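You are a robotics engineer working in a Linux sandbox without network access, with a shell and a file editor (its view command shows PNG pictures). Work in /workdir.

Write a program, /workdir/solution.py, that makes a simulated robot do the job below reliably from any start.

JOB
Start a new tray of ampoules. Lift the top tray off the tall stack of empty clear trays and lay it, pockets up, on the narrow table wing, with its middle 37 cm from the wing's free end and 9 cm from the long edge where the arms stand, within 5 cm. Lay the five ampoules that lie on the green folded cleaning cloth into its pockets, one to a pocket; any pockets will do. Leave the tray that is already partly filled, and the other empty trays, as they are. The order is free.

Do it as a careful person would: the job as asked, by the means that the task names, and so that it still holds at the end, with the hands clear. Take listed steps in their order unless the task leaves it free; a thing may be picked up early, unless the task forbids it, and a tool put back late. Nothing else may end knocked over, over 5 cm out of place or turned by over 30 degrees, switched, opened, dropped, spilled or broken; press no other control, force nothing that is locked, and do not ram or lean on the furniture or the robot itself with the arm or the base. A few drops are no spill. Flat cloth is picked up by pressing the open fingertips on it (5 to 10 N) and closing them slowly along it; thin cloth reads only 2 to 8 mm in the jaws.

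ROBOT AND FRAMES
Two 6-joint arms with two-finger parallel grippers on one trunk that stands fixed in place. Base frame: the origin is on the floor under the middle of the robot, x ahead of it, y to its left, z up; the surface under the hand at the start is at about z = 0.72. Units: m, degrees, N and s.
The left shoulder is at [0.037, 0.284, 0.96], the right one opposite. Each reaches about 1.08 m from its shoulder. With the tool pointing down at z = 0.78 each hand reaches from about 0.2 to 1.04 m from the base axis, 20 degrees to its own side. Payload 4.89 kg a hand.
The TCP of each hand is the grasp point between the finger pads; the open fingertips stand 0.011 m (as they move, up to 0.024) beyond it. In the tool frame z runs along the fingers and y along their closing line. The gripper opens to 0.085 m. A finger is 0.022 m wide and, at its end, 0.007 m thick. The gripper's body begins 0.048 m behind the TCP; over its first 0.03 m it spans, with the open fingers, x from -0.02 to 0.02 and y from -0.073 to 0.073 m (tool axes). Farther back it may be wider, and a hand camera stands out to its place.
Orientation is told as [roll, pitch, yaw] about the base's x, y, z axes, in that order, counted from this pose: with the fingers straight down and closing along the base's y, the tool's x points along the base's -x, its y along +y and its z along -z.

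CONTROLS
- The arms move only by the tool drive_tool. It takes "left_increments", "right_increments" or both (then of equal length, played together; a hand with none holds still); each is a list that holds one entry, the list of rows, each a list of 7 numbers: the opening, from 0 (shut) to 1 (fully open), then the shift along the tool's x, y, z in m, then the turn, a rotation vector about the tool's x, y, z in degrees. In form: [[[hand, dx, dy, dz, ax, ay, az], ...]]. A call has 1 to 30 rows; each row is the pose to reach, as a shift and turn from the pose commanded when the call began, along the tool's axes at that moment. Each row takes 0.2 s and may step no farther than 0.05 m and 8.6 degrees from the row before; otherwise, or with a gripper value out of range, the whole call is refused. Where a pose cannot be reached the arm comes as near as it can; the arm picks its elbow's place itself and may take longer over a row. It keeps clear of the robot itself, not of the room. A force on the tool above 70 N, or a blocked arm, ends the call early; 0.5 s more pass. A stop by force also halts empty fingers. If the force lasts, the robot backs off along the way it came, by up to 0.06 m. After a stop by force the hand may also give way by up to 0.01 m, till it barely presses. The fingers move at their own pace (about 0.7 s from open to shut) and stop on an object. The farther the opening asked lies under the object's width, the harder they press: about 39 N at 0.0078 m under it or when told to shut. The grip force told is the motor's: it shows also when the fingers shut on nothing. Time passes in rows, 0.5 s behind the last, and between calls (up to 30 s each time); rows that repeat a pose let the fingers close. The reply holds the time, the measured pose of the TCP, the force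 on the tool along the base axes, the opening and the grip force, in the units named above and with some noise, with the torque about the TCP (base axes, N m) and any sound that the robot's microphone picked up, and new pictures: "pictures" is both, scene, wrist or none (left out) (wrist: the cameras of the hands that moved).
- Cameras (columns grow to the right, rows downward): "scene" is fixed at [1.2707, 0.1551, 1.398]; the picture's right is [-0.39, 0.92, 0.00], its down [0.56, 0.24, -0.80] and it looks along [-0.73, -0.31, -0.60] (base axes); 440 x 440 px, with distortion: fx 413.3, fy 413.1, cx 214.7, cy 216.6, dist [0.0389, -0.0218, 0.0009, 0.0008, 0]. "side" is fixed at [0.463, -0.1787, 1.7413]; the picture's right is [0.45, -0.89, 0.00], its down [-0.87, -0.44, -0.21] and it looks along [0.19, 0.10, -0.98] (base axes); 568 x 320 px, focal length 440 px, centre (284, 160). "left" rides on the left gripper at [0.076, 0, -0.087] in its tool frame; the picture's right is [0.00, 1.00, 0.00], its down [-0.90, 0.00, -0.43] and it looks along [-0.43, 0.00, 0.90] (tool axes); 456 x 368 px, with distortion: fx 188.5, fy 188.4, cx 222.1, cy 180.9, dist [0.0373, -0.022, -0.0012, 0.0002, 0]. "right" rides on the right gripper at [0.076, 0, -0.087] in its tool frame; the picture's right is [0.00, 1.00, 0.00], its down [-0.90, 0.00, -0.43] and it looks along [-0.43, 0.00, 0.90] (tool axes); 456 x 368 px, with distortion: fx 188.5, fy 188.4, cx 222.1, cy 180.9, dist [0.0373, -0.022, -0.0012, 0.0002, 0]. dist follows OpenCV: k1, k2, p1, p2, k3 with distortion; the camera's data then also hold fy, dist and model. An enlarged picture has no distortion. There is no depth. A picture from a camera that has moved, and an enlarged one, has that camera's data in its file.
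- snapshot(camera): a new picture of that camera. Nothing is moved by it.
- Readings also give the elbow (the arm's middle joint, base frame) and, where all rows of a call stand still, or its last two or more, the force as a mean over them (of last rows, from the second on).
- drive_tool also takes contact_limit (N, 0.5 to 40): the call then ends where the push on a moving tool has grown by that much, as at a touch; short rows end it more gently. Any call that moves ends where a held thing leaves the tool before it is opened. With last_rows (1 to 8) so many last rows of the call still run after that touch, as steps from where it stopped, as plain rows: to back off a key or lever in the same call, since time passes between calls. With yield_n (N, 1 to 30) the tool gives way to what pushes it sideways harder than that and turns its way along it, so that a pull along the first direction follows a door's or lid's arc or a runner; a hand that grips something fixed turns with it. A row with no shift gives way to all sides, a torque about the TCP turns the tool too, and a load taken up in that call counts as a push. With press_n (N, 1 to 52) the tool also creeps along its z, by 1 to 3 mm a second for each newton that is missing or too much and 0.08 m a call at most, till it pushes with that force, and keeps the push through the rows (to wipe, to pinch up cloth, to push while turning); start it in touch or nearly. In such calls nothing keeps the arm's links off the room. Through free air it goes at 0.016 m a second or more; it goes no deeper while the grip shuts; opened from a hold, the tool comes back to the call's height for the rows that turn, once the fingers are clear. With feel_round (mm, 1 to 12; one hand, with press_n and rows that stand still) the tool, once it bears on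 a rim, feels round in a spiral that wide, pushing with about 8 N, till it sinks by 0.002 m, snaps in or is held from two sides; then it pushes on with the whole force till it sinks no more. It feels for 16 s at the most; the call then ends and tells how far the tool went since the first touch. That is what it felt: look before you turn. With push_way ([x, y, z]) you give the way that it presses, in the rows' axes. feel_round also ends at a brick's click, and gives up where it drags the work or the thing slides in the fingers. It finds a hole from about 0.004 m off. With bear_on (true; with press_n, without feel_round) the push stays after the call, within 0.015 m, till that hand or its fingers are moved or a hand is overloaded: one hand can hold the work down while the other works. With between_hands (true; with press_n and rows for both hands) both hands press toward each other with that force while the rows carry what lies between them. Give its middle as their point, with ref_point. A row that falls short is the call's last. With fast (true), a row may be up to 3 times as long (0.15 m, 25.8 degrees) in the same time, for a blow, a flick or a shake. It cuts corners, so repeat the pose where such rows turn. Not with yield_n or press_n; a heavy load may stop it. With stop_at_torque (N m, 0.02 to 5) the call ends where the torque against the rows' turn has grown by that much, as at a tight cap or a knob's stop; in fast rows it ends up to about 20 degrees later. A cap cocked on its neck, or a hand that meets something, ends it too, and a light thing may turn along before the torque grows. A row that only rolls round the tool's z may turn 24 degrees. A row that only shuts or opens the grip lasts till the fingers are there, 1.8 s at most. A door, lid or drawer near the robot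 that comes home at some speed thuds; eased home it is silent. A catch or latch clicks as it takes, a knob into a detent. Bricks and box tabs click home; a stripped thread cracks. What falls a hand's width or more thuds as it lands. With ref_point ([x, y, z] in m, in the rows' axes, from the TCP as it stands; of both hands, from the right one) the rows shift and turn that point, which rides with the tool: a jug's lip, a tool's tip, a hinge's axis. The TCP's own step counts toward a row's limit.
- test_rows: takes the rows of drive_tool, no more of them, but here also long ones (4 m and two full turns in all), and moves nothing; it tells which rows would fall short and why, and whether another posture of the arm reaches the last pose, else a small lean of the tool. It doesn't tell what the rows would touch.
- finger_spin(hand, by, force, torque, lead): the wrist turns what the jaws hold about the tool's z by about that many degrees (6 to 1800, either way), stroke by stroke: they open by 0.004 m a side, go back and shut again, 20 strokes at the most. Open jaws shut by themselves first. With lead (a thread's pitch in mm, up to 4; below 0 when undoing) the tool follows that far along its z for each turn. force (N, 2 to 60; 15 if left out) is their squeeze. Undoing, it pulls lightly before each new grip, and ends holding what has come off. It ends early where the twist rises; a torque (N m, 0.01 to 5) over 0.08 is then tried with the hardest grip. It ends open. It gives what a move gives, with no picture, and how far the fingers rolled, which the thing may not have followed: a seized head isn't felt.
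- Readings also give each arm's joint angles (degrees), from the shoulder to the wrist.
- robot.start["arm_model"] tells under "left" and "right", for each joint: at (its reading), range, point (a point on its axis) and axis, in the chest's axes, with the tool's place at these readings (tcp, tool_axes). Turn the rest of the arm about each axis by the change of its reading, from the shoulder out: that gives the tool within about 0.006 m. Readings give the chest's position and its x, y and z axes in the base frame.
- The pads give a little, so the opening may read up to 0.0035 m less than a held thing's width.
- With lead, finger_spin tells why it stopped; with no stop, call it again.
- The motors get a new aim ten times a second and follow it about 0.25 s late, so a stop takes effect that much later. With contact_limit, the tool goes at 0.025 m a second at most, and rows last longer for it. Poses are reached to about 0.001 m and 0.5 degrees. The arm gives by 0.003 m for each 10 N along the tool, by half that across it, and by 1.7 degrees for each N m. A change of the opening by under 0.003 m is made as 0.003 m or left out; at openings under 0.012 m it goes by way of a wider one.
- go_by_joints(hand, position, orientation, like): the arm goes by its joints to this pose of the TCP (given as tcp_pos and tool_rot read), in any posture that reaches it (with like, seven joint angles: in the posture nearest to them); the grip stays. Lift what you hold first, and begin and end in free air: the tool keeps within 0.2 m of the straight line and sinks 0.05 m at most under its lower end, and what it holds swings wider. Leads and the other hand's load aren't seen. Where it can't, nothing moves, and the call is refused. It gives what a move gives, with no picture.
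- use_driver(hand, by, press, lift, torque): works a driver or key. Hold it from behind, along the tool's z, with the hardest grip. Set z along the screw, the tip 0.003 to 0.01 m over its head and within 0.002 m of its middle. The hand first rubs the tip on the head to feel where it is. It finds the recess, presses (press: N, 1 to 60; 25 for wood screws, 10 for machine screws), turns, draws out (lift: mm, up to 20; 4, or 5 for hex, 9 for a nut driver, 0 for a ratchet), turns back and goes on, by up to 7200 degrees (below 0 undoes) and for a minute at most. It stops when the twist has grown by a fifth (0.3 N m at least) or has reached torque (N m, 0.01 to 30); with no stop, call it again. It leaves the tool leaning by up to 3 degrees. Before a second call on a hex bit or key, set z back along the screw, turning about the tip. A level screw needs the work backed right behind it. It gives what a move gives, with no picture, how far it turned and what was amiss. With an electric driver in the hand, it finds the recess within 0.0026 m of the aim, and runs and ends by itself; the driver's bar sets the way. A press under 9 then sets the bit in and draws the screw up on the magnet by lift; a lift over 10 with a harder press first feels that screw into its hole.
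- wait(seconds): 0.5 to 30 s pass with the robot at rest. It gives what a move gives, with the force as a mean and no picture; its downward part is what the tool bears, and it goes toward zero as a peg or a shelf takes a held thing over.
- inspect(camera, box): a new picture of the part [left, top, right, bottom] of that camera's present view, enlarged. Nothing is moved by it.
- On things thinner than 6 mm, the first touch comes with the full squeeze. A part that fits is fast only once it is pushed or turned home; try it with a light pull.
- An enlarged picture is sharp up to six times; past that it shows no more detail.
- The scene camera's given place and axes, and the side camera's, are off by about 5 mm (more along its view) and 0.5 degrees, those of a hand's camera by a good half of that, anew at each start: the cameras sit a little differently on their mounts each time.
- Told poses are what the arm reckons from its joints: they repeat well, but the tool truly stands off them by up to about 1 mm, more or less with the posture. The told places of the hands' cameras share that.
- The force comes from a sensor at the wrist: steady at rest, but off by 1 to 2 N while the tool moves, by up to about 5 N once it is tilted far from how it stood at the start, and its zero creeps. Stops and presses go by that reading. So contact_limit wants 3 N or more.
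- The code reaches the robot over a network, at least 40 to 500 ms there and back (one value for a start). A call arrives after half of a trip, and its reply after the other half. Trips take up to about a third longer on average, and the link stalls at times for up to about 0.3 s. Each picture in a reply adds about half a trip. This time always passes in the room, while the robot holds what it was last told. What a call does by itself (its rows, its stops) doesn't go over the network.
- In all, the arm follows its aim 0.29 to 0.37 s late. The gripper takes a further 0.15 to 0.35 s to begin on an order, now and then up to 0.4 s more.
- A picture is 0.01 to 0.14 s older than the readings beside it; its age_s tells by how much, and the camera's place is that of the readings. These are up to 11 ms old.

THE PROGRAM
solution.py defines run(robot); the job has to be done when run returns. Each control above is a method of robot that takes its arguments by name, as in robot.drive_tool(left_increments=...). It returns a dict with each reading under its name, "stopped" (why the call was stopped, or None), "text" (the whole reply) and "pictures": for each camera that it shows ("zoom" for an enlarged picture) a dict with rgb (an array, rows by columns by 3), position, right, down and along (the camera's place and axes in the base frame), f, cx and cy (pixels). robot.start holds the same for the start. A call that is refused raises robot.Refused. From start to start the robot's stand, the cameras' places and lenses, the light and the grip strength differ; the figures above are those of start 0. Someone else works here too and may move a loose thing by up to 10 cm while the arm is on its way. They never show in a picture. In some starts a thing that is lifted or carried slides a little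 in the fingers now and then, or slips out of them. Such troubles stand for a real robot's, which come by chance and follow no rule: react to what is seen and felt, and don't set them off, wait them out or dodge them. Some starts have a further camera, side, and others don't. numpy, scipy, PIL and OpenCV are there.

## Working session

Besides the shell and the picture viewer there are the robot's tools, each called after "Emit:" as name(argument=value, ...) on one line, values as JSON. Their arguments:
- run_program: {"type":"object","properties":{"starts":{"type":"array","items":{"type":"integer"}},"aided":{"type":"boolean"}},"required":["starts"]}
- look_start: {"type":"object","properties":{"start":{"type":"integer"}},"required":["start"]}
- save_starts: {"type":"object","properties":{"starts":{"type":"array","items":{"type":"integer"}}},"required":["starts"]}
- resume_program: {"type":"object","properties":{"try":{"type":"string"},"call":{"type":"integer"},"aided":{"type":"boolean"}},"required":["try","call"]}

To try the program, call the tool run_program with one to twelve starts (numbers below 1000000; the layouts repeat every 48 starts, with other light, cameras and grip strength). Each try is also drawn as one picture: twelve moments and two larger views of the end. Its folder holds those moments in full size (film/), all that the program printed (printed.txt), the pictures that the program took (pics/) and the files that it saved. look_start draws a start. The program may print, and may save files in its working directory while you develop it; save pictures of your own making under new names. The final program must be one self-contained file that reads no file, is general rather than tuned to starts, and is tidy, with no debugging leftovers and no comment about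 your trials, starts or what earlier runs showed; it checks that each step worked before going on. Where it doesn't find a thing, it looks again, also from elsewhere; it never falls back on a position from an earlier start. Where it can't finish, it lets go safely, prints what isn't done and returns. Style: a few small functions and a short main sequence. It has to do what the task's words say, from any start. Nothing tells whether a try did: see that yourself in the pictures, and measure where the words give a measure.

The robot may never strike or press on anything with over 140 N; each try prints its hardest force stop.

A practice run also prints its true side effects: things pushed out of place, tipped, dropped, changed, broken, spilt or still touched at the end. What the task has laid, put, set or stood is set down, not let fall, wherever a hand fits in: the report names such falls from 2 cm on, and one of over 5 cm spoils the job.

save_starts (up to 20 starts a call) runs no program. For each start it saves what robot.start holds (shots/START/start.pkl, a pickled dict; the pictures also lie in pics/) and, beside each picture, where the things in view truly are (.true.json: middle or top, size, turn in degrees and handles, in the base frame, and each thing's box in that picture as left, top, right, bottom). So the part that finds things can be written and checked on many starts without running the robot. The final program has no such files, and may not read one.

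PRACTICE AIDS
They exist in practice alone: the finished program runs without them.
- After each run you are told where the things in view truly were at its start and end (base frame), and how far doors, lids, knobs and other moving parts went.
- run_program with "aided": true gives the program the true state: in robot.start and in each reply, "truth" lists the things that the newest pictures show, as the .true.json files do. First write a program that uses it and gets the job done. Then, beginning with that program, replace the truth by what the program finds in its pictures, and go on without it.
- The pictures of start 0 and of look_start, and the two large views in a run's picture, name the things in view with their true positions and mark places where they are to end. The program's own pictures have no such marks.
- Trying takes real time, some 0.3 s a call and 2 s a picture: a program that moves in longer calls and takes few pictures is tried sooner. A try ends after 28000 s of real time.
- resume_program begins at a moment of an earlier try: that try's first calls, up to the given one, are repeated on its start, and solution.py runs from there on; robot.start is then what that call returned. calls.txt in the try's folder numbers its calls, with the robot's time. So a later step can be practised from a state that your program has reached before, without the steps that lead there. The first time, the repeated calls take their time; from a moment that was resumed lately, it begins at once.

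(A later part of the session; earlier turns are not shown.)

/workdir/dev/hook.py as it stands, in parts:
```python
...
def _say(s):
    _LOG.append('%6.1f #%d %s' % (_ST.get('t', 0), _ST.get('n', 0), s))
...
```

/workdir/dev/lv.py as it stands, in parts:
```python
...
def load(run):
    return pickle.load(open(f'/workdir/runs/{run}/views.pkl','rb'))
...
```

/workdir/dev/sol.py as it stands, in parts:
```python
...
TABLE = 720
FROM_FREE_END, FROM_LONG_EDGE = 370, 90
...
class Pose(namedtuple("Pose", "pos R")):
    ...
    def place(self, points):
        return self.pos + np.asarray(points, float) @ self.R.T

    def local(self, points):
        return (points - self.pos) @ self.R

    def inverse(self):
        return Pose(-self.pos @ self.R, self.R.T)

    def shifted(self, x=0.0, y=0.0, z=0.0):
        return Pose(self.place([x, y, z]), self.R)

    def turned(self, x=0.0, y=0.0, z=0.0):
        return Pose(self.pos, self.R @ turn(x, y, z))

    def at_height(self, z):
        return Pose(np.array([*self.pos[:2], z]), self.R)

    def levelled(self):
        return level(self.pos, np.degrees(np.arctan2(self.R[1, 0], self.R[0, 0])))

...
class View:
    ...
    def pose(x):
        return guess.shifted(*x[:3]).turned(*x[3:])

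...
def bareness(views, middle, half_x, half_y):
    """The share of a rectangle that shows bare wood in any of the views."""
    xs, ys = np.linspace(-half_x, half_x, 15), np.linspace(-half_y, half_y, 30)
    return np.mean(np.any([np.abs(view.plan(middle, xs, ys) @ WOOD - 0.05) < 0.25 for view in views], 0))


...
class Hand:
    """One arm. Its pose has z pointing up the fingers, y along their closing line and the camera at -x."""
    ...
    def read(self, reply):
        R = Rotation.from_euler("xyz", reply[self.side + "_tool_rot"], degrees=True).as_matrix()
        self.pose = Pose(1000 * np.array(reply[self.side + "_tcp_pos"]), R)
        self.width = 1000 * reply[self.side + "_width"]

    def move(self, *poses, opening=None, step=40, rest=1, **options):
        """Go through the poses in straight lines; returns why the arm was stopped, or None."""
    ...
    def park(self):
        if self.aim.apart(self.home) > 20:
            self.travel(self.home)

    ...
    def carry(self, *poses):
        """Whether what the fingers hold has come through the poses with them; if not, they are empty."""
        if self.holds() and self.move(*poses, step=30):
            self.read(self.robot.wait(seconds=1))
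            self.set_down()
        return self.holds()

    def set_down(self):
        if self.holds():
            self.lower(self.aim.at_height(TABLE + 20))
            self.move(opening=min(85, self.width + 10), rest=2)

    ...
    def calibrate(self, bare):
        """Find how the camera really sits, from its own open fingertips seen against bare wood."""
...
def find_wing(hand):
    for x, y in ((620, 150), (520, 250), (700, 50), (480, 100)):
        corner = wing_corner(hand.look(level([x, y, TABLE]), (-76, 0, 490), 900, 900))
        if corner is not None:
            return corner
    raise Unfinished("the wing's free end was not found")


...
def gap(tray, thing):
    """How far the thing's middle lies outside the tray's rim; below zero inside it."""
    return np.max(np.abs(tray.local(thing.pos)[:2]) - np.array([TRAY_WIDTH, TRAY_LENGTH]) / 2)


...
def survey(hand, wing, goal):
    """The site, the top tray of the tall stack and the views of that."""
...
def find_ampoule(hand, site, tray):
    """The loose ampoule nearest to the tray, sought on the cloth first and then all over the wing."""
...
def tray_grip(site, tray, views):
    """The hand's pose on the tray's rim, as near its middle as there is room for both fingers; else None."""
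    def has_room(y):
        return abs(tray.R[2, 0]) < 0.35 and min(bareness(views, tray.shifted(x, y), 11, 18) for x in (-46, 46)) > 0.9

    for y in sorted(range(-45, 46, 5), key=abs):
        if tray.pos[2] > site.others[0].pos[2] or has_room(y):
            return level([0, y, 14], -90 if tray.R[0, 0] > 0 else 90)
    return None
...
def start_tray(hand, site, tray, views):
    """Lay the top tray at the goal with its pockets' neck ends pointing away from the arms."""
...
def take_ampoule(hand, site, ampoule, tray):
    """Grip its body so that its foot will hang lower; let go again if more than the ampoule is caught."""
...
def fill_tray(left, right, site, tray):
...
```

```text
truly, at the end (base frame, m): empty ampoule tray middle [0.583, -0.074, 0.723], turned -88.0 degrees; narrow table wing top [0.69, -0.03, 0.72], turned -90.0 degrees; ampoule middle [0.584, -0.133, 0.726], turned -88.0 degrees; empty ampoule tray top [0.583, -0.074, 0.721], turned -88.0 degrees; ampoule middle [0.584, -0.107, 0.726], turned -88.0 degrees; ampoule middle [0.582, -0.055, 0.726], turned -89.0 degrees; ampoule middle [0.581, -0.029, 0.726], turned -88.0 degrees; ampoule middle [0.584, -0.081, 0.726], turned -88.0 degrees; short carton flap middle [0.513, -0.559, 0.824], turned to 3.9 degrees (shut 0.0, open 170.0); ampoule middle [0.604, -0.467, 0.779], turned 79.0 degrees; ampoule middle [0.581, -0.518, 0.78], turned -113.0 degrees; ampoule middle [0.596, -0.524, 0.78], turned -21.0 degrees; ampoule middle [0.571, -0.562, 0.778], turned -66.0 degrees; ampoule middle [0.622, -0.478, 0.778], turned 106.0 degrees; ampoule middle [0.618, -0.47, 0.772], turned 101.0 degrees; ampoule middle [0.596, -0.498, 0.769], turned -106.0 degrees
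truly, parts that move: long carton flap turns from 0 (shut) to 170 (open) degrees: 204.1 at the start, 204.1 to 204.1 on the way, 204.1 at the end; carton end flap turns from 0 (shut) to 92 (open) degrees: 0 at the start, 0 to 0 on the way, 0 at the end; carton side panel turns from 86 (shut) to 0 (open) degrees: 0.9 at the start, 0.9 to 0.9 on the way, 0.9 at the end; short carton flap turns from 0 (shut) to 170 (open) degrees: 3.9 at the start, 3.9 to 3.9 on the way, 3.9 at the end; carton front panel turns from 86 (shut) to 0 (open) degrees: 0.9 at the start, 0.9 to 0.9 on the way, 0.9 at the end; carton side panel turns from 86 (shut) to 0 (open) degrees: 0.9 at the start, 0.9 to 0.9 on the way, 0.9 at the end; carton end flap turns from 0 (shut) to 92 (open) degrees: 0 at the start, 0 to 0 on the way, 0 at the end; carton end flap turns from 0 (shut) to 92 (open) degrees: 0 at the start, 0 to 0 on the way, 0 at the end
Done: the new tray lies at its place with five ampoules in its pockets.
t 293.4 trays 2 amps 5 nudges 0 slips 1

start 111: the program ran to its end; ended at 290 s after 157 calls; force stops 0; side effects: none; picture: runs/027_start111/film.png
truly, at the start (base frame, m): empty ampoule tray middle [0.906, -0.129, 0.771], turned -88.0 degrees; narrow table wing top [0.79, -0.08, 0.72], turned -90.0 degrees; ampoule middle [0.736, 0.045, 0.745], turned -90.0 degrees; empty ampoule tray top [0.906, -0.129, 0.768], turned -88.0 degrees; ampoule middle [0.736, 0.09, 0.745], turned -90.0 degrees; ampoule middle [0.736, 0.135, 0.745], turned -90.0 degrees; ampoule middle [0.736, 0.18, 0.745], turned -90.0 degrees; ampoule middle [0.796, 0.11, 0.745], turned -90.0 degrees; folded cleaning cloth middle [0.73, 0.11, 0.73], turned -90.0 degrees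; carton end flap middle [0.909, 0.174, 0.729], turned to 0.0 degrees (shut 0.0, open 92.0); carton side panel middle [0.88, 0.098, 0.73], turned to 0.9 degrees (shut 86.0, open 0.0); carton front panel middle [0.913, 0.1, 0.738], turned to 0.9 degrees (shut 86.0, open 0.0); medicine carton middle [0.914, 0.1, 0.72], turned -87.0 degrees; carton side panel middle [0.946, 0.102, 0.73], turned to 0.9 degrees (shut 86.0, open 0.0); ampoule middle [0.772, -0.152, 0.726], turned -87.0 degrees; ampoule middle [0.773, -0.165, 0.726], turned -87.0 degrees
truly, at the end (base frame, m): empty ampoule tray middle [0.686, -0.121, 0.723], turned -90.0 degrees; narrow table wing top [0.79, -0.08, 0.72], turned -90.0 degrees; ampoule middle [0.686, -0.18, 0.726], turned -89.0 degrees; empty ampoule tray top [0.686, -0.121, 0.721], turned -90.0 degrees; ampoule middle [0.685, -0.154, 0.726], turned -91.0 degrees; ampoule middle [0.685, -0.102, 0.726], turned -91.0 degrees; ampoule middle [0.685, -0.076, 0.726], turned -91.0 degrees; ampoule middle [0.686, -0.128, 0.726], turned -90.0 degrees; short carton flap middle [0.613, -0.609, 0.824], turned to 3.9 degrees (shut 0.0, open 170.0); ampoule middle [0.658, -0.532, 0.776], turned -54.0 degrees; ampoule middle [0.658, -0.553, 0.773], turned 87.0 degrees; ampoule middle [0.704, -0.517, 0.779], turned 79.0 degrees; ampoule middle [0.682, -0.566, 0.769], turned -94.0 degrees; ampoule middle [0.681, -0.568, 0.78], turned -113.0 degrees; ampoule middle [0.696, -0.574, 0.78], turned -21.0 degrees; ampoule middle [0.671, -0.612, 0.778], turned -66.0 degrees
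truly, parts that move: carton end flap turns from 0 (shut) to 92 (open) degrees: 0 at the start, 0 to 0 on the way, 0 at the end; carton side panel turns from 86 (shut) to 0 (open) degrees: 0.9 at the start, 0.9 to 0.9 on the way, 0.9 at the end; carton front panel turns from 86 (shut) to 0 (open) degrees: 0.9 at the start, 0.9 to 0.9 on the way, 0.9 at the end; carton side panel turns from 86 (shut) to 0 (open) degrees: 0.9 at the start, 0.9 to 0.9 on the way, 0.9 at the end; short carton flap turns from 0 (shut) to 170 (open) degrees: 3.9 at the start, 3.9 to 3.9 on the way, 3.9 at the end; carton end flap turns from 0 (shut) to 92 (open) degrees: 0 at the start, 0 to 0 on the way, 0 at the end; carton end flap turns from 0 (shut) to 92 (open) degrees: 0 at the start, 0 to 0 on the way, 0 at the end; carton side panel turns from 86 (shut) to 0 (open) degrees: 0.9 at the start, 0.9 to 0.9 on the way, 0.9 at the end
Done: the new tray lies at its place with five ampoules in its pockets.
t 290.2 trays 2 amps 5 nudges 0 slips 1
```

View /workdir/runs/027_start110/film.png

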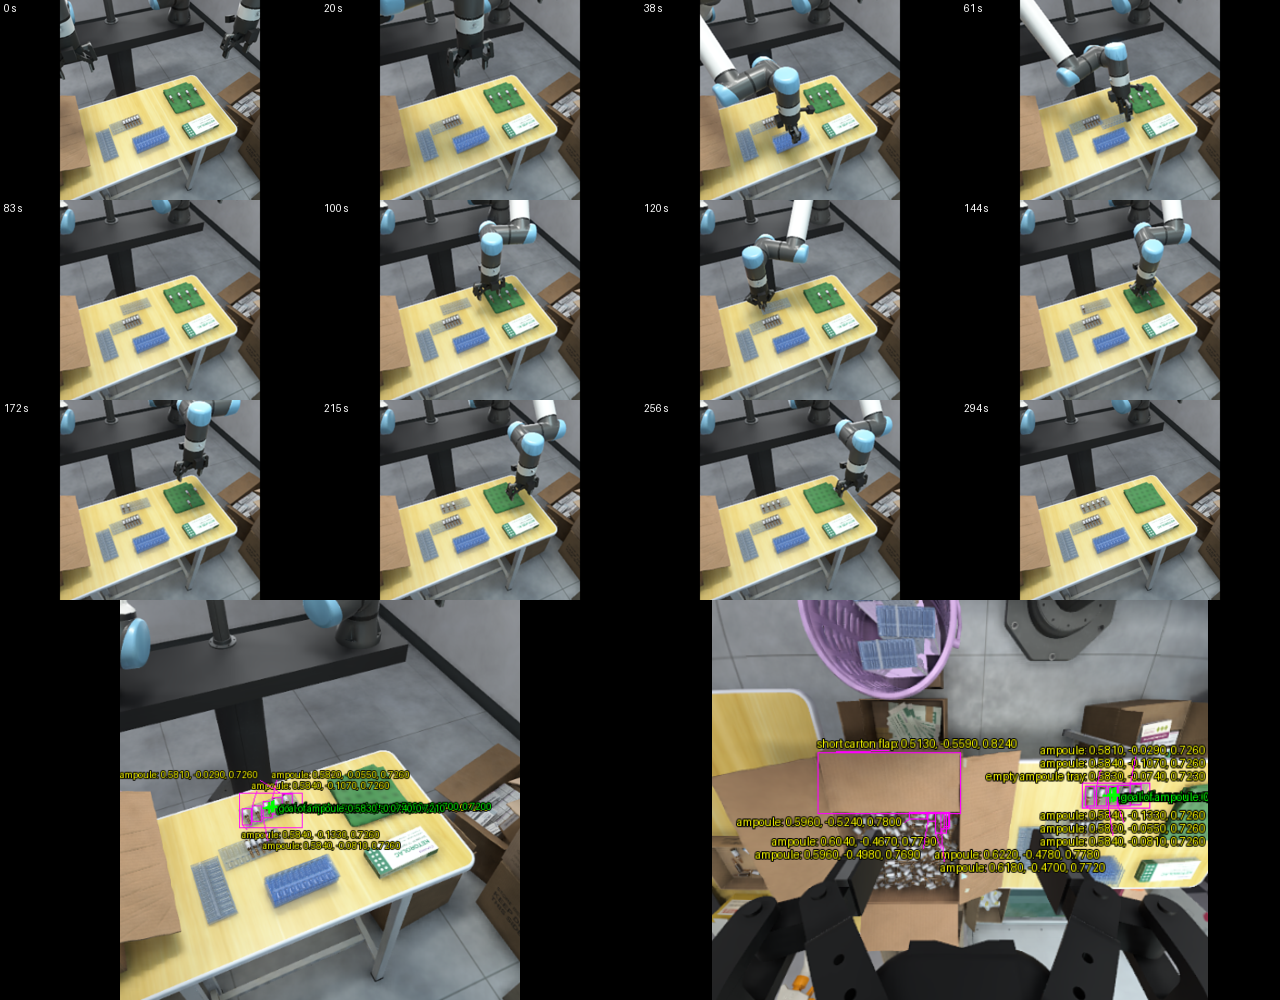

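```bash
cd /workdir; cp dev/sol.py dev/sol_v4.py; for s in 110 111; do grep -E "move_tray|find_tray ->|STOP|SOUND|tray_grip" runs/027_start$s/log.txt | head -12 | cut -c1-210; echo; done
```

```text
  26.0 #14 tray_grip -> <0.0 0.0 14.0|0.0 0.0 -90.0>
  26.0 #14 move_tray [right, site, <806.4 -78.3 774.7|0.0 -3.4 2.0>, <0.0 0.0 14.0|0.0 0.0 -90.0>]
  39.5 #20   r 14 rows open 54 -> [704.3  -9.1 795.3] [0.2, 0.0, -89.9] w 54.5 gf 0.0 F [0.2, 0.5, 0.8]  STOP stopped in row 6 (right hand): the held thing left the tool; the commanded pose is now the measured 
  45.1 #23 move_tray -> <704.3 -9.0 740.0|0.0 -0.1 0.1>
  49.0 #27 find_tray -> [<739.2 -28.4 735.1|-0.3 -19.4 1.2>, [V6, V7]]
  49.0 #27 tray_grip -> <0.0 40.0 14.0|0.0 0.0 -90.0>
  49.0 #27 move_tray [right, site, <739.2 -28.4 735.1|-0.3 -19.4 1.2>, <0.0 40.0 14.0|0.0 0.0 -90.0>]
  66.7 #34   r 6 rows open 54 -> [594.6 -34.2 741.9] [-0.1, 0.0, -89.8] w 60.1 gf 35.2 F [-0.1, 0.8, 1.5] lim STOP stopped in row 6 (right hand): the force on the tool changed by as much as was asked; the comma
  71.6 #37 move_tray -> <594.4 -74.0 740.0|0.2 0.1 0.1>
  75.8 #41 find_tray -> [<594.6 -74.1 726.9|-0.1 -0.6 -0.3>, [V8, V9]]

  27.3 #14 tray_grip -> <0.0 0.0 14.0|0.0 0.0 -90.0>
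  27.3 #14 move_tray [right, site, <905.4 -129.4 774.8|-0.0 -3.6 2.2>, <0.0 0.0 14.0|0.0 0.0 -90.0>]
  40.7 #20   r 14 rows open 54 -> [753.5 -51.2 785.9] [0.0, 0.1, -90.2] w 54.5 gf 0.0 F [0.3, -0.1, 0.2]  STOP stopped in row 7 (right hand): the held thing left the tool; the commanded pose is now the measured
  46.1 #23 move_tray -> <753.4 -51.3 740.0|0.1 0.0 -0.2>
  49.9 #27 find_tray -> [<811.6 -53.5 727.2|-0.1 -0.4 2.0>, [V6, V7]]
  49.9 #27 tray_grip -> <0.0 0.0 14.0|0.0 0.0 -90.0>
  49.9 #27 move_tray [right, site, <811.6 -53.5 727.2|-0.1 -0.4 2.0>, <0.0 0.0 14.0|0.0 0.0 -90.0>]
  67.9 #34   r 6 rows open 54 -> [ 690.3 -121.2  741.7] [0.1, -0.1, -90.1] w 60.0 gf 19.2 F [0.6, -0.2, 0.9] lim STOP stopped in row 6 (right hand): the force on the tool changed by as much as was asked; the co
  72.8 #37 move_tray -> <690.2 -121.3 740.0|0.0 -0.1 -0.1>
  76.8 #41 find_tray -> [<690.7 -121.9 726.9|-0.2 0.0 -0.0>, [V8, V9]]
```

```bash
cd /workdir/dev; python3 - <<'E'
s=open('sol.py').read()
def rep(a,b):
    global s
    assert s.count(a)==1,(a,s.count(a))
    s=s.replace(a,b)
rep('''    def has_room(y):
        return abs(tray.R[2, 0]) < 0.35 and min(bareness(views, tray.shifted(x, y), 11, 18) for x in (-46, 46)) > 0.9

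    for y in sorted(range(-45, 46, 5), key=abs):
        if tray.pos[2] > site.others[0].pos[2] or has_room(y):
''','''    def is_free(place):
        return site.wing.local(place.pos)[0] < 22 or bareness(views, place, 11, 18) > 0.9

    on_stack, steep = tray.pos[2] > site.others[0].pos[2], abs(tray.R[2, 0]) > 0.35
    for y in sorted(range(-45, 46, 5), key=abs):
        if on_stack or not steep and is_free(tray.shifted(-46, y)) and is_free(tray.shifted(46, y)):
''')
open('sol.py','w').write(s)
E
cat > mover.py <<'E'

# ======== practice: things are not where they were last seen ========
class _Switch(Exception): pass
def _run(robot):
    global move_ampoule
    rng = np.random.default_rng(int(robot.start['pictures']['scene']['rgb'].sum()) + 1)
    left, right = Hand(robot, "left"), Hand(robot, "right")
    left.other, right.other = right, left
    wing = find_wing(left); goal = wing.shifted(FROM_LONG_EDGE, -FROM_FREE_END)
    left.calibrate(goal); right.calibrate(goal)
    site, top, views = survey(right, wing, goal)
    try:
        while True:
            d = rng.uniform(-100, 100, 2); yaw = rng.uniform(-25, 25); fake = goal.shifted(*d).turned(z=yaw)
            cs = [fake.shifted(i * 30, j * 35.5) for i in (-1, 0, 1) for j in (-2, -1, 0, 1, 2)]
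            if 45 < np.hypot(*d) < 100 and all(gap(o, c) > 6 for o in site.others for c in cs) and all(wing.local(c.pos)[0] > 3 and goal.local(c.pos)[1] < 140 for c in cs): break
        k = int(rng.choice([0, 1, 2, 3, 4])); print('tray off', d.round(), round(yaw), 'with', k, end='; ')
        site0 = site._replace(goal=fake)
        tray = start_tray(right, site0, top, views)
        a = find_ampoule(left, site, tray); take_ampoule(left, site, a, tray); held = left.pose.inverse() @ a
        w, r, yaw = np.radians(rng.uniform(110, 250)), rng.uniform(30, 100), rng.uniform(-180, 180)
        to = a.shifted(r * np.cos(w), r * np.sin(w)).levelled().turned(z=yaw); print('ampoule off', (to.pos - a.pos)[:2].round(), round(yaw))
        left.carry(left.aim.at_height(TABLE + 62), (to @ held.inverse()).at_height(TABLE + 62)); left.set_down(); left.move(left.aim.shifted(z=15), step=12)
        inner, n = move_ampoule, [0]
        def move_ampoule(hand, s, ampoule, t, pocket):
            if n[0] == k:
                _say('SWITCH'); inner(hand, site, ampoule, goal.shifted(z=6.7), pocket); raise _Switch
            n[0] += 1; inner(hand, s, ampoule, t, pocket)
        try: fill_tray(left, right, site0, tray)
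        except _Switch: pass
        move_ampoule = inner
        fill_tray(left, right, site, goal.shifted(z=6.7)); print('Done')
    except Unfinished as why:
        print('Not done:', why)
    for hand in (left, right):
        hand.set_down(); hand.park()
E
cd ..; cat dev/sol.py dev/hook.py dev/mover.py > solution.py
```

```text
(no output)
```

Emit:
run_program(starts=[2,3,4,5,13,14], aided=true)

```text
start 2: the program ran to its end; ended at 450 s after 249 calls; force stops 0; side effects: none; picture: runs/028_start2/film.png
truly, at the start (base frame, m): empty ampoule tray middle [0.806, -0.079, 0.771], turned -88.0 degrees; narrow table wing top [0.69, -0.03, 0.72], turned -90.0 degrees; ampoule middle [0.636, 0.095, 0.745], turned -90.0 degrees; empty ampoule tray top [0.806, -0.079, 0.768], turned -88.0 degrees; ampoule middle [0.636, 0.14, 0.745], turned -90.0 degrees; ampoule middle [0.636, 0.185, 0.745], turned -90.0 degrees; ampoule middle [0.636, 0.23, 0.745], turned -90.0 degrees; ampoule middle [0.696, 0.16, 0.745], turned -90.0 degrees; long carton flap middle [0.646, -0.378, 0.798], turned to 204.1 degrees (shut 0.0, open 170.0); empty ampoule tray middle [0.739, -0.252, 0.73], turned -179.0 degrees; empty ampoule tray middle [0.74, -0.252, 0.723], turned -178.0 degrees; folded cleaning cloth middle [0.63, 0.16, 0.73], turned -90.0 degrees; ampoule middle [0.675, -0.154, 0.726], turned -87.0 degrees; ampoule middle [0.674, -0.141, 0.726], turned -87.0 degrees; begun ampoule tray middle [0.674, -0.148, 0.723], turned -87.0 degrees; ampoule middle [0.673, -0.128, 0.726], turned -87.0 degrees
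truly, at the end (base frame, m): empty ampoule tray middle [0.583, -0.074, 0.723], turned -89.0 degrees; narrow table wing top [0.69, -0.03, 0.72], turned -90.0 degrees; ampoule middle [0.583, -0.107, 0.726], turned -88.0 degrees; empty ampoule tray top [0.583, -0.074, 0.721], turned -89.0 degrees; ampoule middle [0.584, -0.133, 0.726], turned 92.0 degrees; ampoule middle [0.583, -0.055, 0.726], turned 90.0 degrees; ampoule middle [0.582, -0.029, 0.726], turned -90.0 degrees; ampoule middle [0.583, -0.081, 0.726], turned -90.0 degrees; short carton flap middle [0.513, -0.559, 0.824], turned to 3.9 degrees (shut 0.0, open 170.0); ampoule middle [0.604, -0.467, 0.779], turned 79.0 degrees; ampoule middle [0.547, -0.535, 0.769], turned -104.0 degrees; ampoule middle [0.596, -0.524, 0.78], turned -21.0 degrees; ampoule middle [0.571, -0.562, 0.778], turned -66.0 degrees; ampoule middle [0.57, -0.551, 0.775], turned -67.0 degrees; ampoule middle [0.622, -0.478, 0.778], turned 106.0 degrees; ampoule middle [0.618, -0.47, 0.772], turned 101.0 degrees
truly, parts that move: long carton flap turns from 0 (shut) to 170 (open) degrees: 204.1 at the start, 204.1 to 204.1 on the way, 204.1 at the end; short carton flap turns from 0 (shut) to 170 (open) degrees: 3.9 at the start, 3.9 to 3.9 on the way, 3.9 at the end; carton side panel turns from 86 (shut) to 0 (open) degrees: 0.9 at the start, 0.9 to 0.9 on the way, 0.9 at the end; carton front panel turns from 86 (shut) to 0 (open) degrees: 0.9 at the start, 0.9 to 0.9 on the way, 0.9 at the end; carton side panel turns from 86 (shut) to 0 (open) degrees: 0.9 at the start, 0.9 to 0.9 on the way, 0.9 at the end; carton end flap turns from 0 (shut) to 92 (open) degrees: 0 at the start, 0 to 0 on the way, 0 at the end; carton side panel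 turns from 86 (shut) to 0 (open) degrees: 0.9 at the start, 0.9 to 0.9 on the way, 0.9 at the end
tray off [ -3. -52.] -4 with 1; ampoule off [-25.  48.] 8
Done
t 449.9 trays 3 amps 7 nudges 0 slips 0

start 3: the program ran to its end; ended at 849 s after 456 calls; force stops 0; side effects: none; picture: runs/028_start3/film.png
truly, at the start (base frame, m): empty ampoule tray middle [0.906, -0.129, 0.771], turned -88.0 degrees; narrow table wing top [0.79, -0.08, 0.72], turned -90.0 degrees; ampoule middle [0.736, 0.045, 0.745], turned -90.0 degrees; empty ampoule tray top [0.906, -0.129, 0.768], turned -88.0 degrees; ampoule middle [0.736, 0.09, 0.745], turned -90.0 degrees; ampoule middle [0.736, 0.135, 0.745], turned -90.0 degrees; ampoule middle [0.736, 0.18, 0.745], turned -90.0 degrees; ampoule middle [0.796, 0.11, 0.745], turned -90.0 degrees; long carton flap middle [0.746, -0.428, 0.798], turned to 204.1 degrees (shut 0.0, open 170.0); folded cleaning cloth middle [0.73, 0.11, 0.73], turned -90.0 degrees; ampoule middle [0.775, -0.204, 0.726], turned -87.0 degrees; ampoule middle [0.774, -0.191, 0.726], turned -87.0 degrees; ampoule middle [0.773, -0.178, 0.726], turned -87.0 degrees; begun ampoule tray middle [0.774, -0.198, 0.723], turned -87.0 degrees; ampoule middle [0.773, -0.165, 0.726], turned -87.0 degrees; ampoule middle [0.772, -0.152, 0.726], turned -87.0 degrees
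truly, at the end (base frame, m): empty ampoule tray middle [0.69, -0.121, 0.723], turned -90.0 degrees; narrow table wing top [0.79, -0.08, 0.72], turned -90.0 degrees; ampoule middle [0.718, 0.079, 0.745], turned 46.0 degrees; empty ampoule tray top [0.69, -0.121, 0.721], turned -90.0 degrees; ampoule middle [0.738, 0.093, 0.745], turned -93.0 degrees; ampoule middle [0.737, 0.133, 0.745], turned -90.0 degrees; ampoule middle [0.737, 0.178, 0.745], turned -90.0 degrees; ampoule middle [0.797, 0.108, 0.745], turned -90.0 degrees; short carton flap middle [0.613, -0.609, 0.824], turned to 3.9 degrees (shut 0.0, open 170.0); ampoule middle [0.639, -0.54, 0.769], turned -29.0 degrees; ampoule middle [0.658, -0.532, 0.776], turned -54.0 degrees; ampoule middle [0.667, -0.5, 0.774], turned 80.0 degrees; ampoule middle [0.658, -0.553, 0.773], turned 87.0 degrees; ampoule middle [0.668, -0.535, 0.769], turned -53.0 degrees; ampoule middle [0.679, -0.493, 0.769], turned -90.0 degrees; ampoule middle [0.692, -0.508, 0.769], turned -86.0 degrees
truly, parts that move: long carton flap turns from 0 (shut) to 170 (open) degrees: 204.1 at the start, 204.1 to 204.1 on the way, 204.1 at the end; short carton flap turns from 0 (shut) to 170 (open) degrees: 3.9 at the start, 3.9 to 3.9 on the way, 3.9 at the end; carton side panel turns from 86 (shut) to 0 (open) degrees: 0.9 at the start, 0.9 to 0.9 on the way, 0.9 at the end; carton front panel turns from 86 (shut) to 0 (open) degrees: 0.9 at the start, 0.9 to 0.9 on the way, 0.9 at the end; carton end flap turns from 0 (shut) to 92 (open) degrees: 0 at the start, 0 to 0 on the way, 0 at the end; carton end flap turns from 0 (shut) to 92 (open) degrees: 0 at the start, 0 to 0 on the way, 0 at the end; carton end flap turns from 0 (shut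) to 92 (open) degrees: 0 at the start, 0 to 0 on the way, 0 at the end
tray off [-30. -94.] -6 with 3; ampoule off [-22.  31.] 137
Not done: not all five ampoules lie in pockets
t 849.1 trays 3 amps 23 nudges 0 slips 1

start 4: the program ran to its end; ended at 837 s after 449 calls; force stops 0; side effects: none; picture: runs/028_start4/film.png
truly, at the start (base frame, m): empty ampoule tray middle [0.806, -0.129, 0.771], turned -88.0 degrees; narrow table wing top [0.69, -0.08, 0.72], turned -90.0 degrees; ampoule middle [0.636, 0.045, 0.745], turned -90.0 degrees; empty ampoule tray top [0.806, -0.129, 0.768], turned -88.0 degrees; ampoule middle [0.636, 0.09, 0.745], turned -90.0 degrees; ampoule middle [0.636, 0.135, 0.745], turned -90.0 degrees; ampoule middle [0.636, 0.18, 0.745], turned -90.0 degrees; ampoule middle [0.696, 0.11, 0.745], turned -90.0 degrees; long carton flap middle [0.646, -0.428, 0.798], turned to 204.1 degrees (shut 0.0, open 170.0); ampoule middle [0.679, -0.51, 0.779], turned -40.0 degrees; ampoule middle [0.694, -0.511, 0.781], turned 138.0 degrees; ampoule middle [0.645, -0.526, 0.776], turned 96.0 degrees; ampoule middle [0.678, -0.523, 0.776], turned -42.0 degrees; ampoule middle [0.604, -0.517, 0.779], turned 79.0 degrees; empty ampoule tray middle [0.74, -0.302, 0.73], turned -179.0 degrees; ampoule middle [0.682, -0.534, 0.779], turned -25.0 degrees
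truly, at the end (base frame, m): empty ampoule tray middle [0.591, -0.123, 0.723], turned -90.0 degrees; narrow table wing top [0.69, -0.08, 0.72], turned -90.0 degrees; ampoule middle [0.623, 0.108, 0.745], turned 50.0 degrees; empty ampoule tray top [0.591, -0.123, 0.721], turned -90.0 degrees; ampoule middle [0.646, 0.107, 0.745], turned 49.0 degrees; ampoule middle [0.643, 0.145, 0.745], turned 89.0 degrees; ampoule middle [0.643, 0.179, 0.745], turned -91.0 degrees; ampoule middle [0.702, 0.108, 0.745], turned -91.0 degrees; short carton flap middle [0.514, -0.609, 0.824], turned to 3.9 degrees (shut 0.0, open 170.0); ampoule middle [0.558, -0.532, 0.776], turned -54.0 degrees; ampoule middle [0.539, -0.54, 0.769], turned -29.0 degrees; ampoule middle [0.604, -0.517, 0.779], turned 79.0 degrees; long carton flap middle [0.646, -0.428, 0.798], turned to 204.1 degrees (shut 0.0, open 170.0); ampoule middle [0.568, -0.535, 0.769], turned -53.0 degrees; ampoule middle [0.558, -0.553, 0.773], turned 87.0 degrees; ampoule middle [0.553, -0.575, 0.769], turned 84.0 degrees
truly, parts that move: long carton flap turns from 0 (shut) to 170 (open) degrees: 204.1 at the start, 204.1 to 204.1 on the way, 204.1 at the end; short carton flap turns from 0 (shut) to 170 (open) degrees: 3.9 at the start, 3.9 to 3.9 on the way, 3.9 at the end; carton side panel turns from 86 (shut) to 0 (open) degrees: 0.9 at the start, 0.9 to 0.9 on the way, 0.9 at the end; carton front panel turns from 86 (shut) to 0 (open) degrees: 0.9 at the start, 0.9 to 0.9 on the way, 0.9 at the end; carton end flap turns from 0 (shut) to 92 (open) degrees: 0 at the start, 0 to 0 on the way, 0 at the end; carton end flap turns from 0 (shut) to 92 (open) degrees: 0 at the start, 0 to 0 on the way, 0 at the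 end; carton side panel turns from 86 (shut) to 0 (open) degrees: 0.9 at the start, 0.9 to 0.9 on the way, 0.9 at the end; carton side panel turns from 86 (shut) to 0 (open) degrees: 0.9 at the start, 0.9 to 0.9 on the way, 0.9 at the end
tray off [-30. -44.] 12 with 3; ampoule off [-42.  36.] 174
Not done: not all five ampoules lie in pockets
t 836.7 trays 2 amps 23 nudges 0 slips 0

start 5: the program ran to its end; ended at 394 s after 231 calls; force stops 0; side effects: none; picture: runs/028_start5/film.png
truly, at the start (base frame, m): empty ampoule tray middle [0.856, -0.129, 0.771], turned -88.0 degrees; narrow table wing top [0.74, -0.08, 0.72], turned -90.0 degrees; ampoule middle [0.686, 0.045, 0.745], turned -90.0 degrees; empty ampoule tray top [0.856, -0.129, 0.768], turned -88.0 degrees; ampoule middle [0.686, 0.09, 0.745], turned -90.0 degrees; ampoule middle [0.686, 0.135, 0.745], turned -90.0 degrees; ampoule middle [0.686, 0.18, 0.745], turned -90.0 degrees; ampoule middle [0.746, 0.11, 0.745], turned -90.0 degrees; ampoule middle [0.723, -0.178, 0.726], turned -87.0 degrees; ampoule middle [0.724, -0.191, 0.726], turned -87.0 degrees; ampoule middle [0.723, -0.165, 0.726], turned -87.0 degrees; ampoule middle [0.725, -0.204, 0.726], turned -87.0 degrees; ampoule middle [0.722, -0.152, 0.726], turned -87.0 degrees; ampoule middle [0.721, -0.139, 0.726], turned -87.0 degrees; begun ampoule tray middle [0.724, -0.198, 0.723], turned -87.0 degrees; long carton flap middle [0.696, -0.428, 0.798], turned to 204.1 degrees (shut 0.0, open 170.0)
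truly, at the end (base frame, m): empty ampoule tray middle [0.636, -0.127, 0.723], turned -89.0 degrees; narrow table wing top [0.74, -0.08, 0.72], turned -90.0 degrees; ampoule middle [0.637, -0.185, 0.726], turned -89.0 degrees; empty ampoule tray top [0.636, -0.127, 0.721], turned -89.0 degrees; ampoule middle [0.636, -0.159, 0.726], turned 91.0 degrees; ampoule middle [0.635, -0.107, 0.726], turned -89.0 degrees; ampoule middle [0.635, -0.081, 0.726], turned -88.0 degrees; ampoule middle [0.636, -0.133, 0.726], turned -90.0 degrees; short carton flap middle [0.563, -0.609, 0.824], turned to 3.9 degrees (shut 0.0, open 170.0); ampoule middle [0.608, -0.532, 0.776], turned -54.0 degrees; ampoule middle [0.608, -0.553, 0.773], turned 87.0 degrees; ampoule middle [0.654, -0.517, 0.779], turned 79.0 degrees; long carton flap middle [0.696, -0.428, 0.798], turned to 204.1 degrees (shut 0.0, open 170.0); ampoule middle [0.631, -0.568, 0.78], turned -113.0 degrees; ampoule middle [0.646, -0.574, 0.78], turned -21.0 degrees; ampoule middle [0.668, -0.52, 0.772], turned 101.0 degrees
truly, parts that move: long carton flap turns from 0 (shut) to 170 (open) degrees: 204.1 at the start, 204.1 to 204.1 on the way, 204.1 at the end; short carton flap turns from 0 (shut) to 170 (open) degrees: 3.9 at the start, 3.9 to 3.9 on the way, 3.9 at the end; carton end flap turns from 0 (shut) to 92 (open) degrees: 0 at the start, 0 to 0 on the way, 0 at the end; carton side panel turns from 86 (shut) to 0 (open) degrees: 0.9 at the start, 0.9 to 0.9 on the way, 0.9 at the end; carton side panel turns from 86 (shut) to 0 (open) degrees: 0.9 at the start, 0.9 to 0.9 on the way, 0.9 at the end; carton front panel turns from 86 (shut) to 0 (open) degrees: 0.9 at the start, 0.9 to 0.9 on the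 way, 0.9 at the end; carton end flap turns from 0 (shut) to 92 (open) degrees: 0 at the start, 0 to 0 on the way, 0 at the end; carton end flap turns from 0 (shut) to 92 (open) degrees: 0 at the start, 0 to 0 on the way, 0 at the end
tray off [-23. -92.] -25 with 2; ampoule off [-12.  28.] 34
Done
t 394.3 trays 2 amps 7 nudges 0 slips 0

start 13: the program ran to its end; ended at 358 s after 211 calls; force stops 0; side effects: none; picture: runs/028_start13/film.png
truly, at the start (base frame, m): empty ampoule tray middle [0.906, -0.079, 0.771], turned -88.0 degrees; narrow table wing top [0.79, -0.03, 0.72], turned -90.0 degrees; ampoule middle [0.736, 0.095, 0.745], turned -90.0 degrees; empty ampoule tray top [0.906, -0.079, 0.768], turned -88.0 degrees; ampoule middle [0.736, 0.14, 0.745], turned -90.0 degrees; ampoule middle [0.736, 0.185, 0.745], turned -90.0 degrees; ampoule middle [0.736, 0.23, 0.745], turned -90.0 degrees; ampoule middle [0.796, 0.16, 0.745], turned -90.0 degrees; folded cleaning cloth middle [0.73, 0.16, 0.73], turned -90.0 degrees; ampoule middle [0.774, -0.141, 0.726], turned -87.0 degrees; ampoule middle [0.775, -0.154, 0.726], turned -87.0 degrees; ampoule middle [0.773, -0.128, 0.726], turned -87.0 degrees; ampoule middle [0.773, -0.115, 0.726], turned -87.0 degrees; ampoule middle [0.772, -0.102, 0.726], turned -87.0 degrees; ampoule middle [0.771, -0.089, 0.726], turned -87.0 degrees; long carton flap middle [0.746, -0.378, 0.798], turned to 204.1 degrees (shut 0.0, open 170.0)
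truly, at the end (base frame, m): empty ampoule tray middle [0.68, -0.07, 0.723], turned -87.0 degrees; narrow table wing top [0.79, -0.03, 0.72], turned -90.0 degrees; ampoule middle [0.683, -0.129, 0.726], turned -87.0 degrees; empty ampoule tray top [0.68, -0.07, 0.721], turned -87.0 degrees; ampoule middle [0.681, -0.103, 0.726], turned -87.0 degrees; ampoule middle [0.678, -0.051, 0.726], turned -87.0 degrees; ampoule middle [0.677, -0.025, 0.726], turned -87.0 degrees; ampoule middle [0.68, -0.077, 0.726], turned -87.0 degrees; short carton flap middle [0.613, -0.559, 0.824], turned to 3.9 degrees (shut 0.0, open 170.0); ampoule middle [0.658, -0.482, 0.776], turned -54.0 degrees; ampoule middle [0.658, -0.503, 0.773], turned 87.0 degrees; ampoule middle [0.653, -0.525, 0.769], turned 84.0 degrees; ampoule middle [0.682, -0.516, 0.769], turned -94.0 degrees; ampoule middle [0.681, -0.518, 0.78], turned -113.0 degrees; ampoule middle [0.704, -0.467, 0.779], turned 79.0 degrees; ampoule middle [0.671, -0.562, 0.778], turned -66.0 degrees
truly, parts that move: long carton flap turns from 0 (shut) to 170 (open) degrees: 204.1 at the start, 204.1 to 204.1 on the way, 204.1 at the end; short carton flap turns from 0 (shut) to 170 (open) degrees: 3.9 at the start, 3.9 to 3.9 on the way, 3.9 at the end; carton side panel turns from 86 (shut) to 0 (open) degrees: 0.9 at the start, 0.9 to 0.9 on the way, 0.9 at the end; carton front panel turns from 86 (shut) to 0 (open) degrees: 0.9 at the start, 0.9 to 0.9 on the way, 0.9 at the end; carton end flap turns from 0 (shut) to 92 (open) degrees: 0 at the start, 0 to 0 on the way, 0 at the end; carton side panel turns from 86 (shut) to 0 (open) degrees: 0.9 at the start, 0.9 to 0.9 on the way, 0.9 at the end; carton side panel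 turns from 86 (shut) to 0 (open) degrees: 0.9 at the start, 0.9 to 0.9 on the way, 0.9 at the end
tray off [-44.  55.] 1 with 2; ampoule off [-47. -64.] -64
Done
t 357.8 trays 2 amps 6 nudges 0 slips 0

start 14: the program ran to its end; ended at 347 s after 201 calls; force stops 0; side effects: none; picture: runs/028_start14/film.png
truly, at the start (base frame, m): empty ampoule tray middle [0.806, -0.079, 0.771], turned -88.0 degrees; narrow table wing top [0.69, -0.03, 0.72], turned -90.0 degrees; ampoule middle [0.636, 0.095, 0.745], turned -90.0 degrees; empty ampoule tray top [0.806, -0.079, 0.768], turned -88.0 degrees; ampoule middle [0.636, 0.14, 0.745], turned -90.0 degrees; ampoule middle [0.636, 0.185, 0.745], turned -90.0 degrees; ampoule middle [0.636, 0.23, 0.745], turned -90.0 degrees; ampoule middle [0.696, 0.16, 0.745], turned -90.0 degrees; long carton flap middle [0.646, -0.378, 0.798], turned to 204.1 degrees (shut 0.0, open 170.0); ampoule middle [0.675, -0.154, 0.726], turned -87.0 degrees; empty ampoule tray middle [0.739, -0.252, 0.73], turned -179.0 degrees; ampoule middle [0.674, -0.141, 0.726], turned -87.0 degrees; begun ampoule tray middle [0.674, -0.148, 0.723], turned -87.0 degrees; ampoule middle [0.673, -0.128, 0.726], turned -87.0 degrees; empty ampoule tray middle [0.74, -0.252, 0.723], turned -178.0 degrees; folded cleaning cloth middle [0.63, 0.16, 0.73], turned -90.0 degrees
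truly, at the end (base frame, m): empty ampoule tray middle [0.591, -0.069, 0.723], turned -89.0 degrees; narrow table wing top [0.69, -0.03, 0.72], turned -90.0 degrees; ampoule middle [0.593, -0.128, 0.726], turned -89.0 degrees; empty ampoule tray top [0.591, -0.069, 0.721], turned -89.0 degrees; ampoule middle [0.591, -0.102, 0.726], turned -88.0 degrees; ampoule middle [0.59, -0.05, 0.726], turned -88.0 degrees; ampoule middle [0.589, -0.024, 0.726], turned -88.0 degrees; ampoule middle [0.591, -0.076, 0.726], turned -88.0 degrees; short carton flap middle [0.513, -0.559, 0.824], turned to 3.9 degrees (shut 0.0, open 170.0); ampoule middle [0.558, -0.503, 0.773], turned 87.0 degrees; ampoule middle [0.604, -0.467, 0.779], turned 79.0 degrees; ampoule middle [0.522, -0.56, 0.769], turned -37.0 degrees; ampoule middle [0.547, -0.535, 0.769], turned -104.0 degrees; ampoule middle [0.581, -0.518, 0.78], turned -113.0 degrees; ampoule middle [0.582, -0.516, 0.769], turned -94.0 degrees; ampoule middle [0.596, -0.524, 0.78], turned -21.0 degrees
truly, parts that move: long carton flap turns from 0 (shut) to 170 (open) degrees: 204.1 at the start, 204.1 to 204.1 on the way, 204.1 at the end; short carton flap turns from 0 (shut) to 170 (open) degrees: 3.9 at the start, 3.9 to 3.9 on the way, 3.9 at the end; carton side panel turns from 86 (shut) to 0 (open) degrees: 0.9 at the start, 0.9 to 0.9 on the way, 0.9 at the end; carton front panel turns from 86 (shut) to 0 (open) degrees: 0.9 at the start, 0.9 to 0.9 on the way, 0.9 at the end; carton end flap turns from 0 (shut) to 92 (open) degrees: 0 at the start, 0 to 0 on the way, 0 at the end; carton end flap turns from 0 (shut) to 92 (open) degrees: 0 at the start, 0 to 0 on the way, 0 at the end; carton side panel turns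 from 86 (shut) to 0 (open) degrees: 0.9 at the start, 0.9 to 0.9 on the way, 0.9 at the end; carton side panel turns from 86 (shut) to 0 (open) degrees: 0.9 at the start, 0.9 to 0.9 on the way, 0.9 at the end
tray off [-42.  23.] 4 with 0; ampoule off [-56. -34.] 31
Done
t 347.0 trays 2 amps 6 nudges 0 slips 0
```

```bash
cd /workdir; for s in 3 4; do grep -A9 "move_ampoule \[" runs/028_start$s/log.txt | sed -n '1,10p;23,32p' | cut -c1-330; echo; done; python3 - <<'E'
import pickle,glob
p=sorted(glob.glob('/workdir/shots/0/start.pkl'))[0]; d=pickle.load(open(p,'rb'))
for j in d['arm_model']['left']['joints'] if isinstance(d['arm_model']['left'],dict) and 'joints' in d['arm_model']['left'] else [d['arm_model']['left']]: print(j)
E
```

```text
 123.6 #67 move_ampoule [left, site, <711.5 73.2 745.5|0.0 1.0 143.2>, <660.8 -215.5 726.2|-0.1 -0.6 -5.7>, -58.50]
 129.6 #68   l 21 rows open 23 -> [713.   72.1 803.7] [-0.1, 10.4, 143.3] w 23.1 gf 0.1 F [0.7, -0.3, 0.2]  
 131.9 #69   l 7 rows open 23 -> [713.2  71.9 776. ] [-0.2, 10.4, 143.3] w 23.1 gf 0.0 F [0.5, 0.2, 1.2] lim STOP stopped in row 7 (left hand): the force on the tool changed by as much as was asked; the commanded pose now lies on the row's line, as far along as the tool got
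 133.1 #70   l 2 rows open 23 -> [712.9  72.2 777.1] [-0.1, 10.4, 143.3] w 23.1 gf 0.0 F [0.7, 0.5, -0.2]  
 135.2 #71   l 7 rows open 23 -> [725.5  88.5 775.6] [-0.1, 10.4, 143.3] w 23.1 gf 0.1 F [0.8, 0.0, 0.6]  
 136.4 #72   l 2 rows open 23 -> [725.4  88.4 775.5] [-0.1, 10.4, 143.3] w 23.1 gf 0.1 F [0.9, 0.1, 0.3]  
 137.8 #73   l 3 rows open 23 -> [722.9  90.2 790. ] [-0.1, 10.4, 143.3] w 23.1 gf 0.0 F [0.4, -0.3, -0.4]  
 137.8 #73 move_ampoule -> None
 143.1 #74   l 23 rows open 85 -> [ 728.7 -202.7  794.4] [-0.1, 0.3, -5.7] w 85.2 gf 0.1 F [0.5, -0.4, 0.7]  
 143.1 #75 V18
 183.1 #99 move_ampoule [left, site, <712.1 73.5 744.8|0.0 1.0 143.1>, <660.8 -215.3 726.2|0.0 -0.6 -5.7>, -58.50]
 188.8 #100   l 21 rows open 23 -> [713.4  72.4 804.8] [0.3, 9.9, 143.1] w 23.1 gf 0.1 F [1.4, -0.2, -0.1]  
 191.2 #101   l 7 rows open 23 -> [713.2  72.9 776.1] [0.3, 9.9, 143.1] w 23.1 gf 0.0 F [0.3, -0.2, 1.3] lim STOP stopped in row 7 (left hand): the force on the tool changed by as much as was asked; the commanded pose now lies on the row's line, as far along as the tool got
 192.3 #102   l 2 rows open 23 -> [713.1  72.9 776.2] [0.3, 9.9, 143.1] w 23.1 gf 0.2 F [1.0, 0.2, 0.2]  
 194.5 #103   l 7 rows open 23 -> [725.4  89.3 775.3] [0.3, 9.9, 143.1] w 23.1 gf 0.1 F [0.7, -0.1, -0.2]  
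 195.6 #104   l 2 rows open 23 -> [725.4  89.3 775.3] [0.3, 9.9, 143.1] w 23.1 gf 0.0 F [0.7, -0.4, -0.3]  
 197.0 #105   l 3 rows open 23 -> [723.3  90.5 789.9] [0.3, 9.9, 143.1] w 23.1 gf 0.0 F [1.1, -0.2, -0.6]  
 197.0 #105 move_ampoule -> None
 202.4 #106   l 23 rows open 85 -> [ 729.5 -202.1  794. ] [0.2, -0.1, -5.4] w 84.8 gf 0.0 F [0.4, 0.5, 0.0]  
 202.4 #107 V28

 104.5 #54 move_ampoule [left, site, <598.7 82.1 744.9|0.1 2.0 155.8>, <560.7 -166.3 726.4|0.1 -0.1 11.5>, -58.50]
 112.6 #55   l 23 rows open 23 -> [600.6  81.5 805.9] [0.1, 10.0, 155.8] w 22.9 gf 0.1 F [-0.9, 1.8, -0.5]  
 114.8 #56   l 7 rows open 23 -> [600.4  81.8 774.1] [0.1, 10.0, 155.8] w 22.9 gf 0.0 F [-1.3, 1.0, -0.4] lim 
 116.1 #57   l 4 rows open 23 -> [600.4  81.7 773.6] [0.1, 10.0, 155.8] w 22.9 gf 0.0 F [-0.5, 1.1, 0.4] lim STOP stopped in row 3 (left hand): the force on the tool changed by as much as was asked; the commanded pose now lies on the row's line, as far along as the tool got
 117.3 #58   l 2 rows open 23 -> [600.4  81.8 773.7] [0.1, 10.0, 155.8] w 22.9 gf 0.0 F [-0.3, 1.0, -0.3]  
 119.5 #59   l 7 rows open 23 -> [608.3  98.5 774.9] [0.3, 10.1, 156.3] w 22.9 gf 0.6 F [-1.2, 0.3, 4.7]  
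 120.7 #60   l 2 rows open 23 -> [608.3  98.6 774.9] [0.3, 10.1, 156.3] w 22.9 gf 0.2 F [-1.4, 0.4, 4.3]  
 123.0 #61   l 3 rows open 23 -> [605.3 101.2 787.6] [0.1, 10.0, 156.3] w 22.9 gf 0.0 F [-0.6, 1.6, -1.3]  
 123.0 #61 move_ampoule -> None
 128.4 #62   l 23 rows open 85 -> [ 622.4 -134.5  790.3] [0.0, 0.0, 11.2] w 85.1 gf 0.1 F [0.1, 1.0, -0.3]  
 172.5 #88 move_ampoule [left, site, <604.8 91.8 744.8|0.0 1.9 151.9>, <560.7 -166.7 726.5|0.1 -0.1 11.5>, -58.50]
 179.8 #89   l 23 rows open 23 -> [607.3  90.7 805.1] [0.1, 9.9, 151.7] w 22.9 gf 0.0 F [-1.0, 1.1, -1.1]  
 182.0 #90   l 7 rows open 23 -> [607.   90.6 773.8] [0.1, 9.9, 151.7] w 22.9 gf 0.1 F [-0.5, 1.0, -0.3] lim 
 183.2 #91   l 4 rows open 23 -> [607.6  90.6 773.7] [0.0, 9.9, 151.7] w 23.2 gf 0.2 F [-0.2, 0.7, 1.0] lim STOP stopped in row 3 (left hand): the force on the tool changed by as much as was asked; the commanded pose now lies on the row's line, as far along as the tool got
 184.5 #92   l 2 rows open 23 -> [607.5  90.6 773.8] [0.1, 9.9, 151.7] w 23.2 gf 0.7 F [-0.2, 0.6, 0.1]  
 186.7 #93   l 7 rows open 23 -> [616.7 108.2 774.9] [0.2, 10.0, 151.7] w 23.2 gf 0.0 F [-1.2, 0.7, 4.0]  
 187.9 #94   l 2 rows open 23 -> [616.7 108.2 774.9] [0.2, 10.0, 151.7] w 23.2 gf 0.1 F [-1.2, 0.5, 4.0]  
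 189.3 #95   l 3 rows open 23 -> [614.7 110.1 787.5] [0.1, 9.9, 151.7] w 23.2 gf 0.1 F [-0.9, 0.6, -1.3]  
 189.3 #95 move_ampoule -> None
 194.5 #96   l 22 rows open 85 -> [ 621.9 -134.4  790.7] [-0.1, -0.2, 11.5] w 84.8 gf 0.0 F [-0.1, 1.2, -0.6]  

{'at': [9.54, 13.09, 0.0, 95.13, 108.22, 90.0, 9.53], 'range': [[-170.0, 170.0], [-95.0, 112.0], [0.0, 0.0], [2.0, 164.0], [-66.0, 273.0], [-170.0, 170.0], [-175.0, 175.0]], 'point': [[0.06, 0.42, 0.0], [0.0371, 0.2839, 0.0], [0.0371, 0.2839, 0.0], [0.1538, 0.3971, 0.414], [0.521, 0.3354, 0.2914], [0.4999, 0.2102, 0.2914], [0.5986, 0.1936, 0.1914]], 'axis': [[0.0, 0.0, -1.0], [0.1657, 0.9862, 0.0], [0.0, 0.0, 0.0], [0.1657, 0.9862, 0.0], [-0.1657, -0.9862, 0.0], [0.9862, -0.1657, 0.0], [0.0, 0.0, 1.0]], 'slides': [False, False, False, False, False, False, False], 'tcp': [0.5986, 0.1936, 0.0494], 'tool_axes': [[-1.0, 0.0001, 0.0], [0.0001, 1.0, 0.0], [0.0, 0.0, -1.0]]}
```

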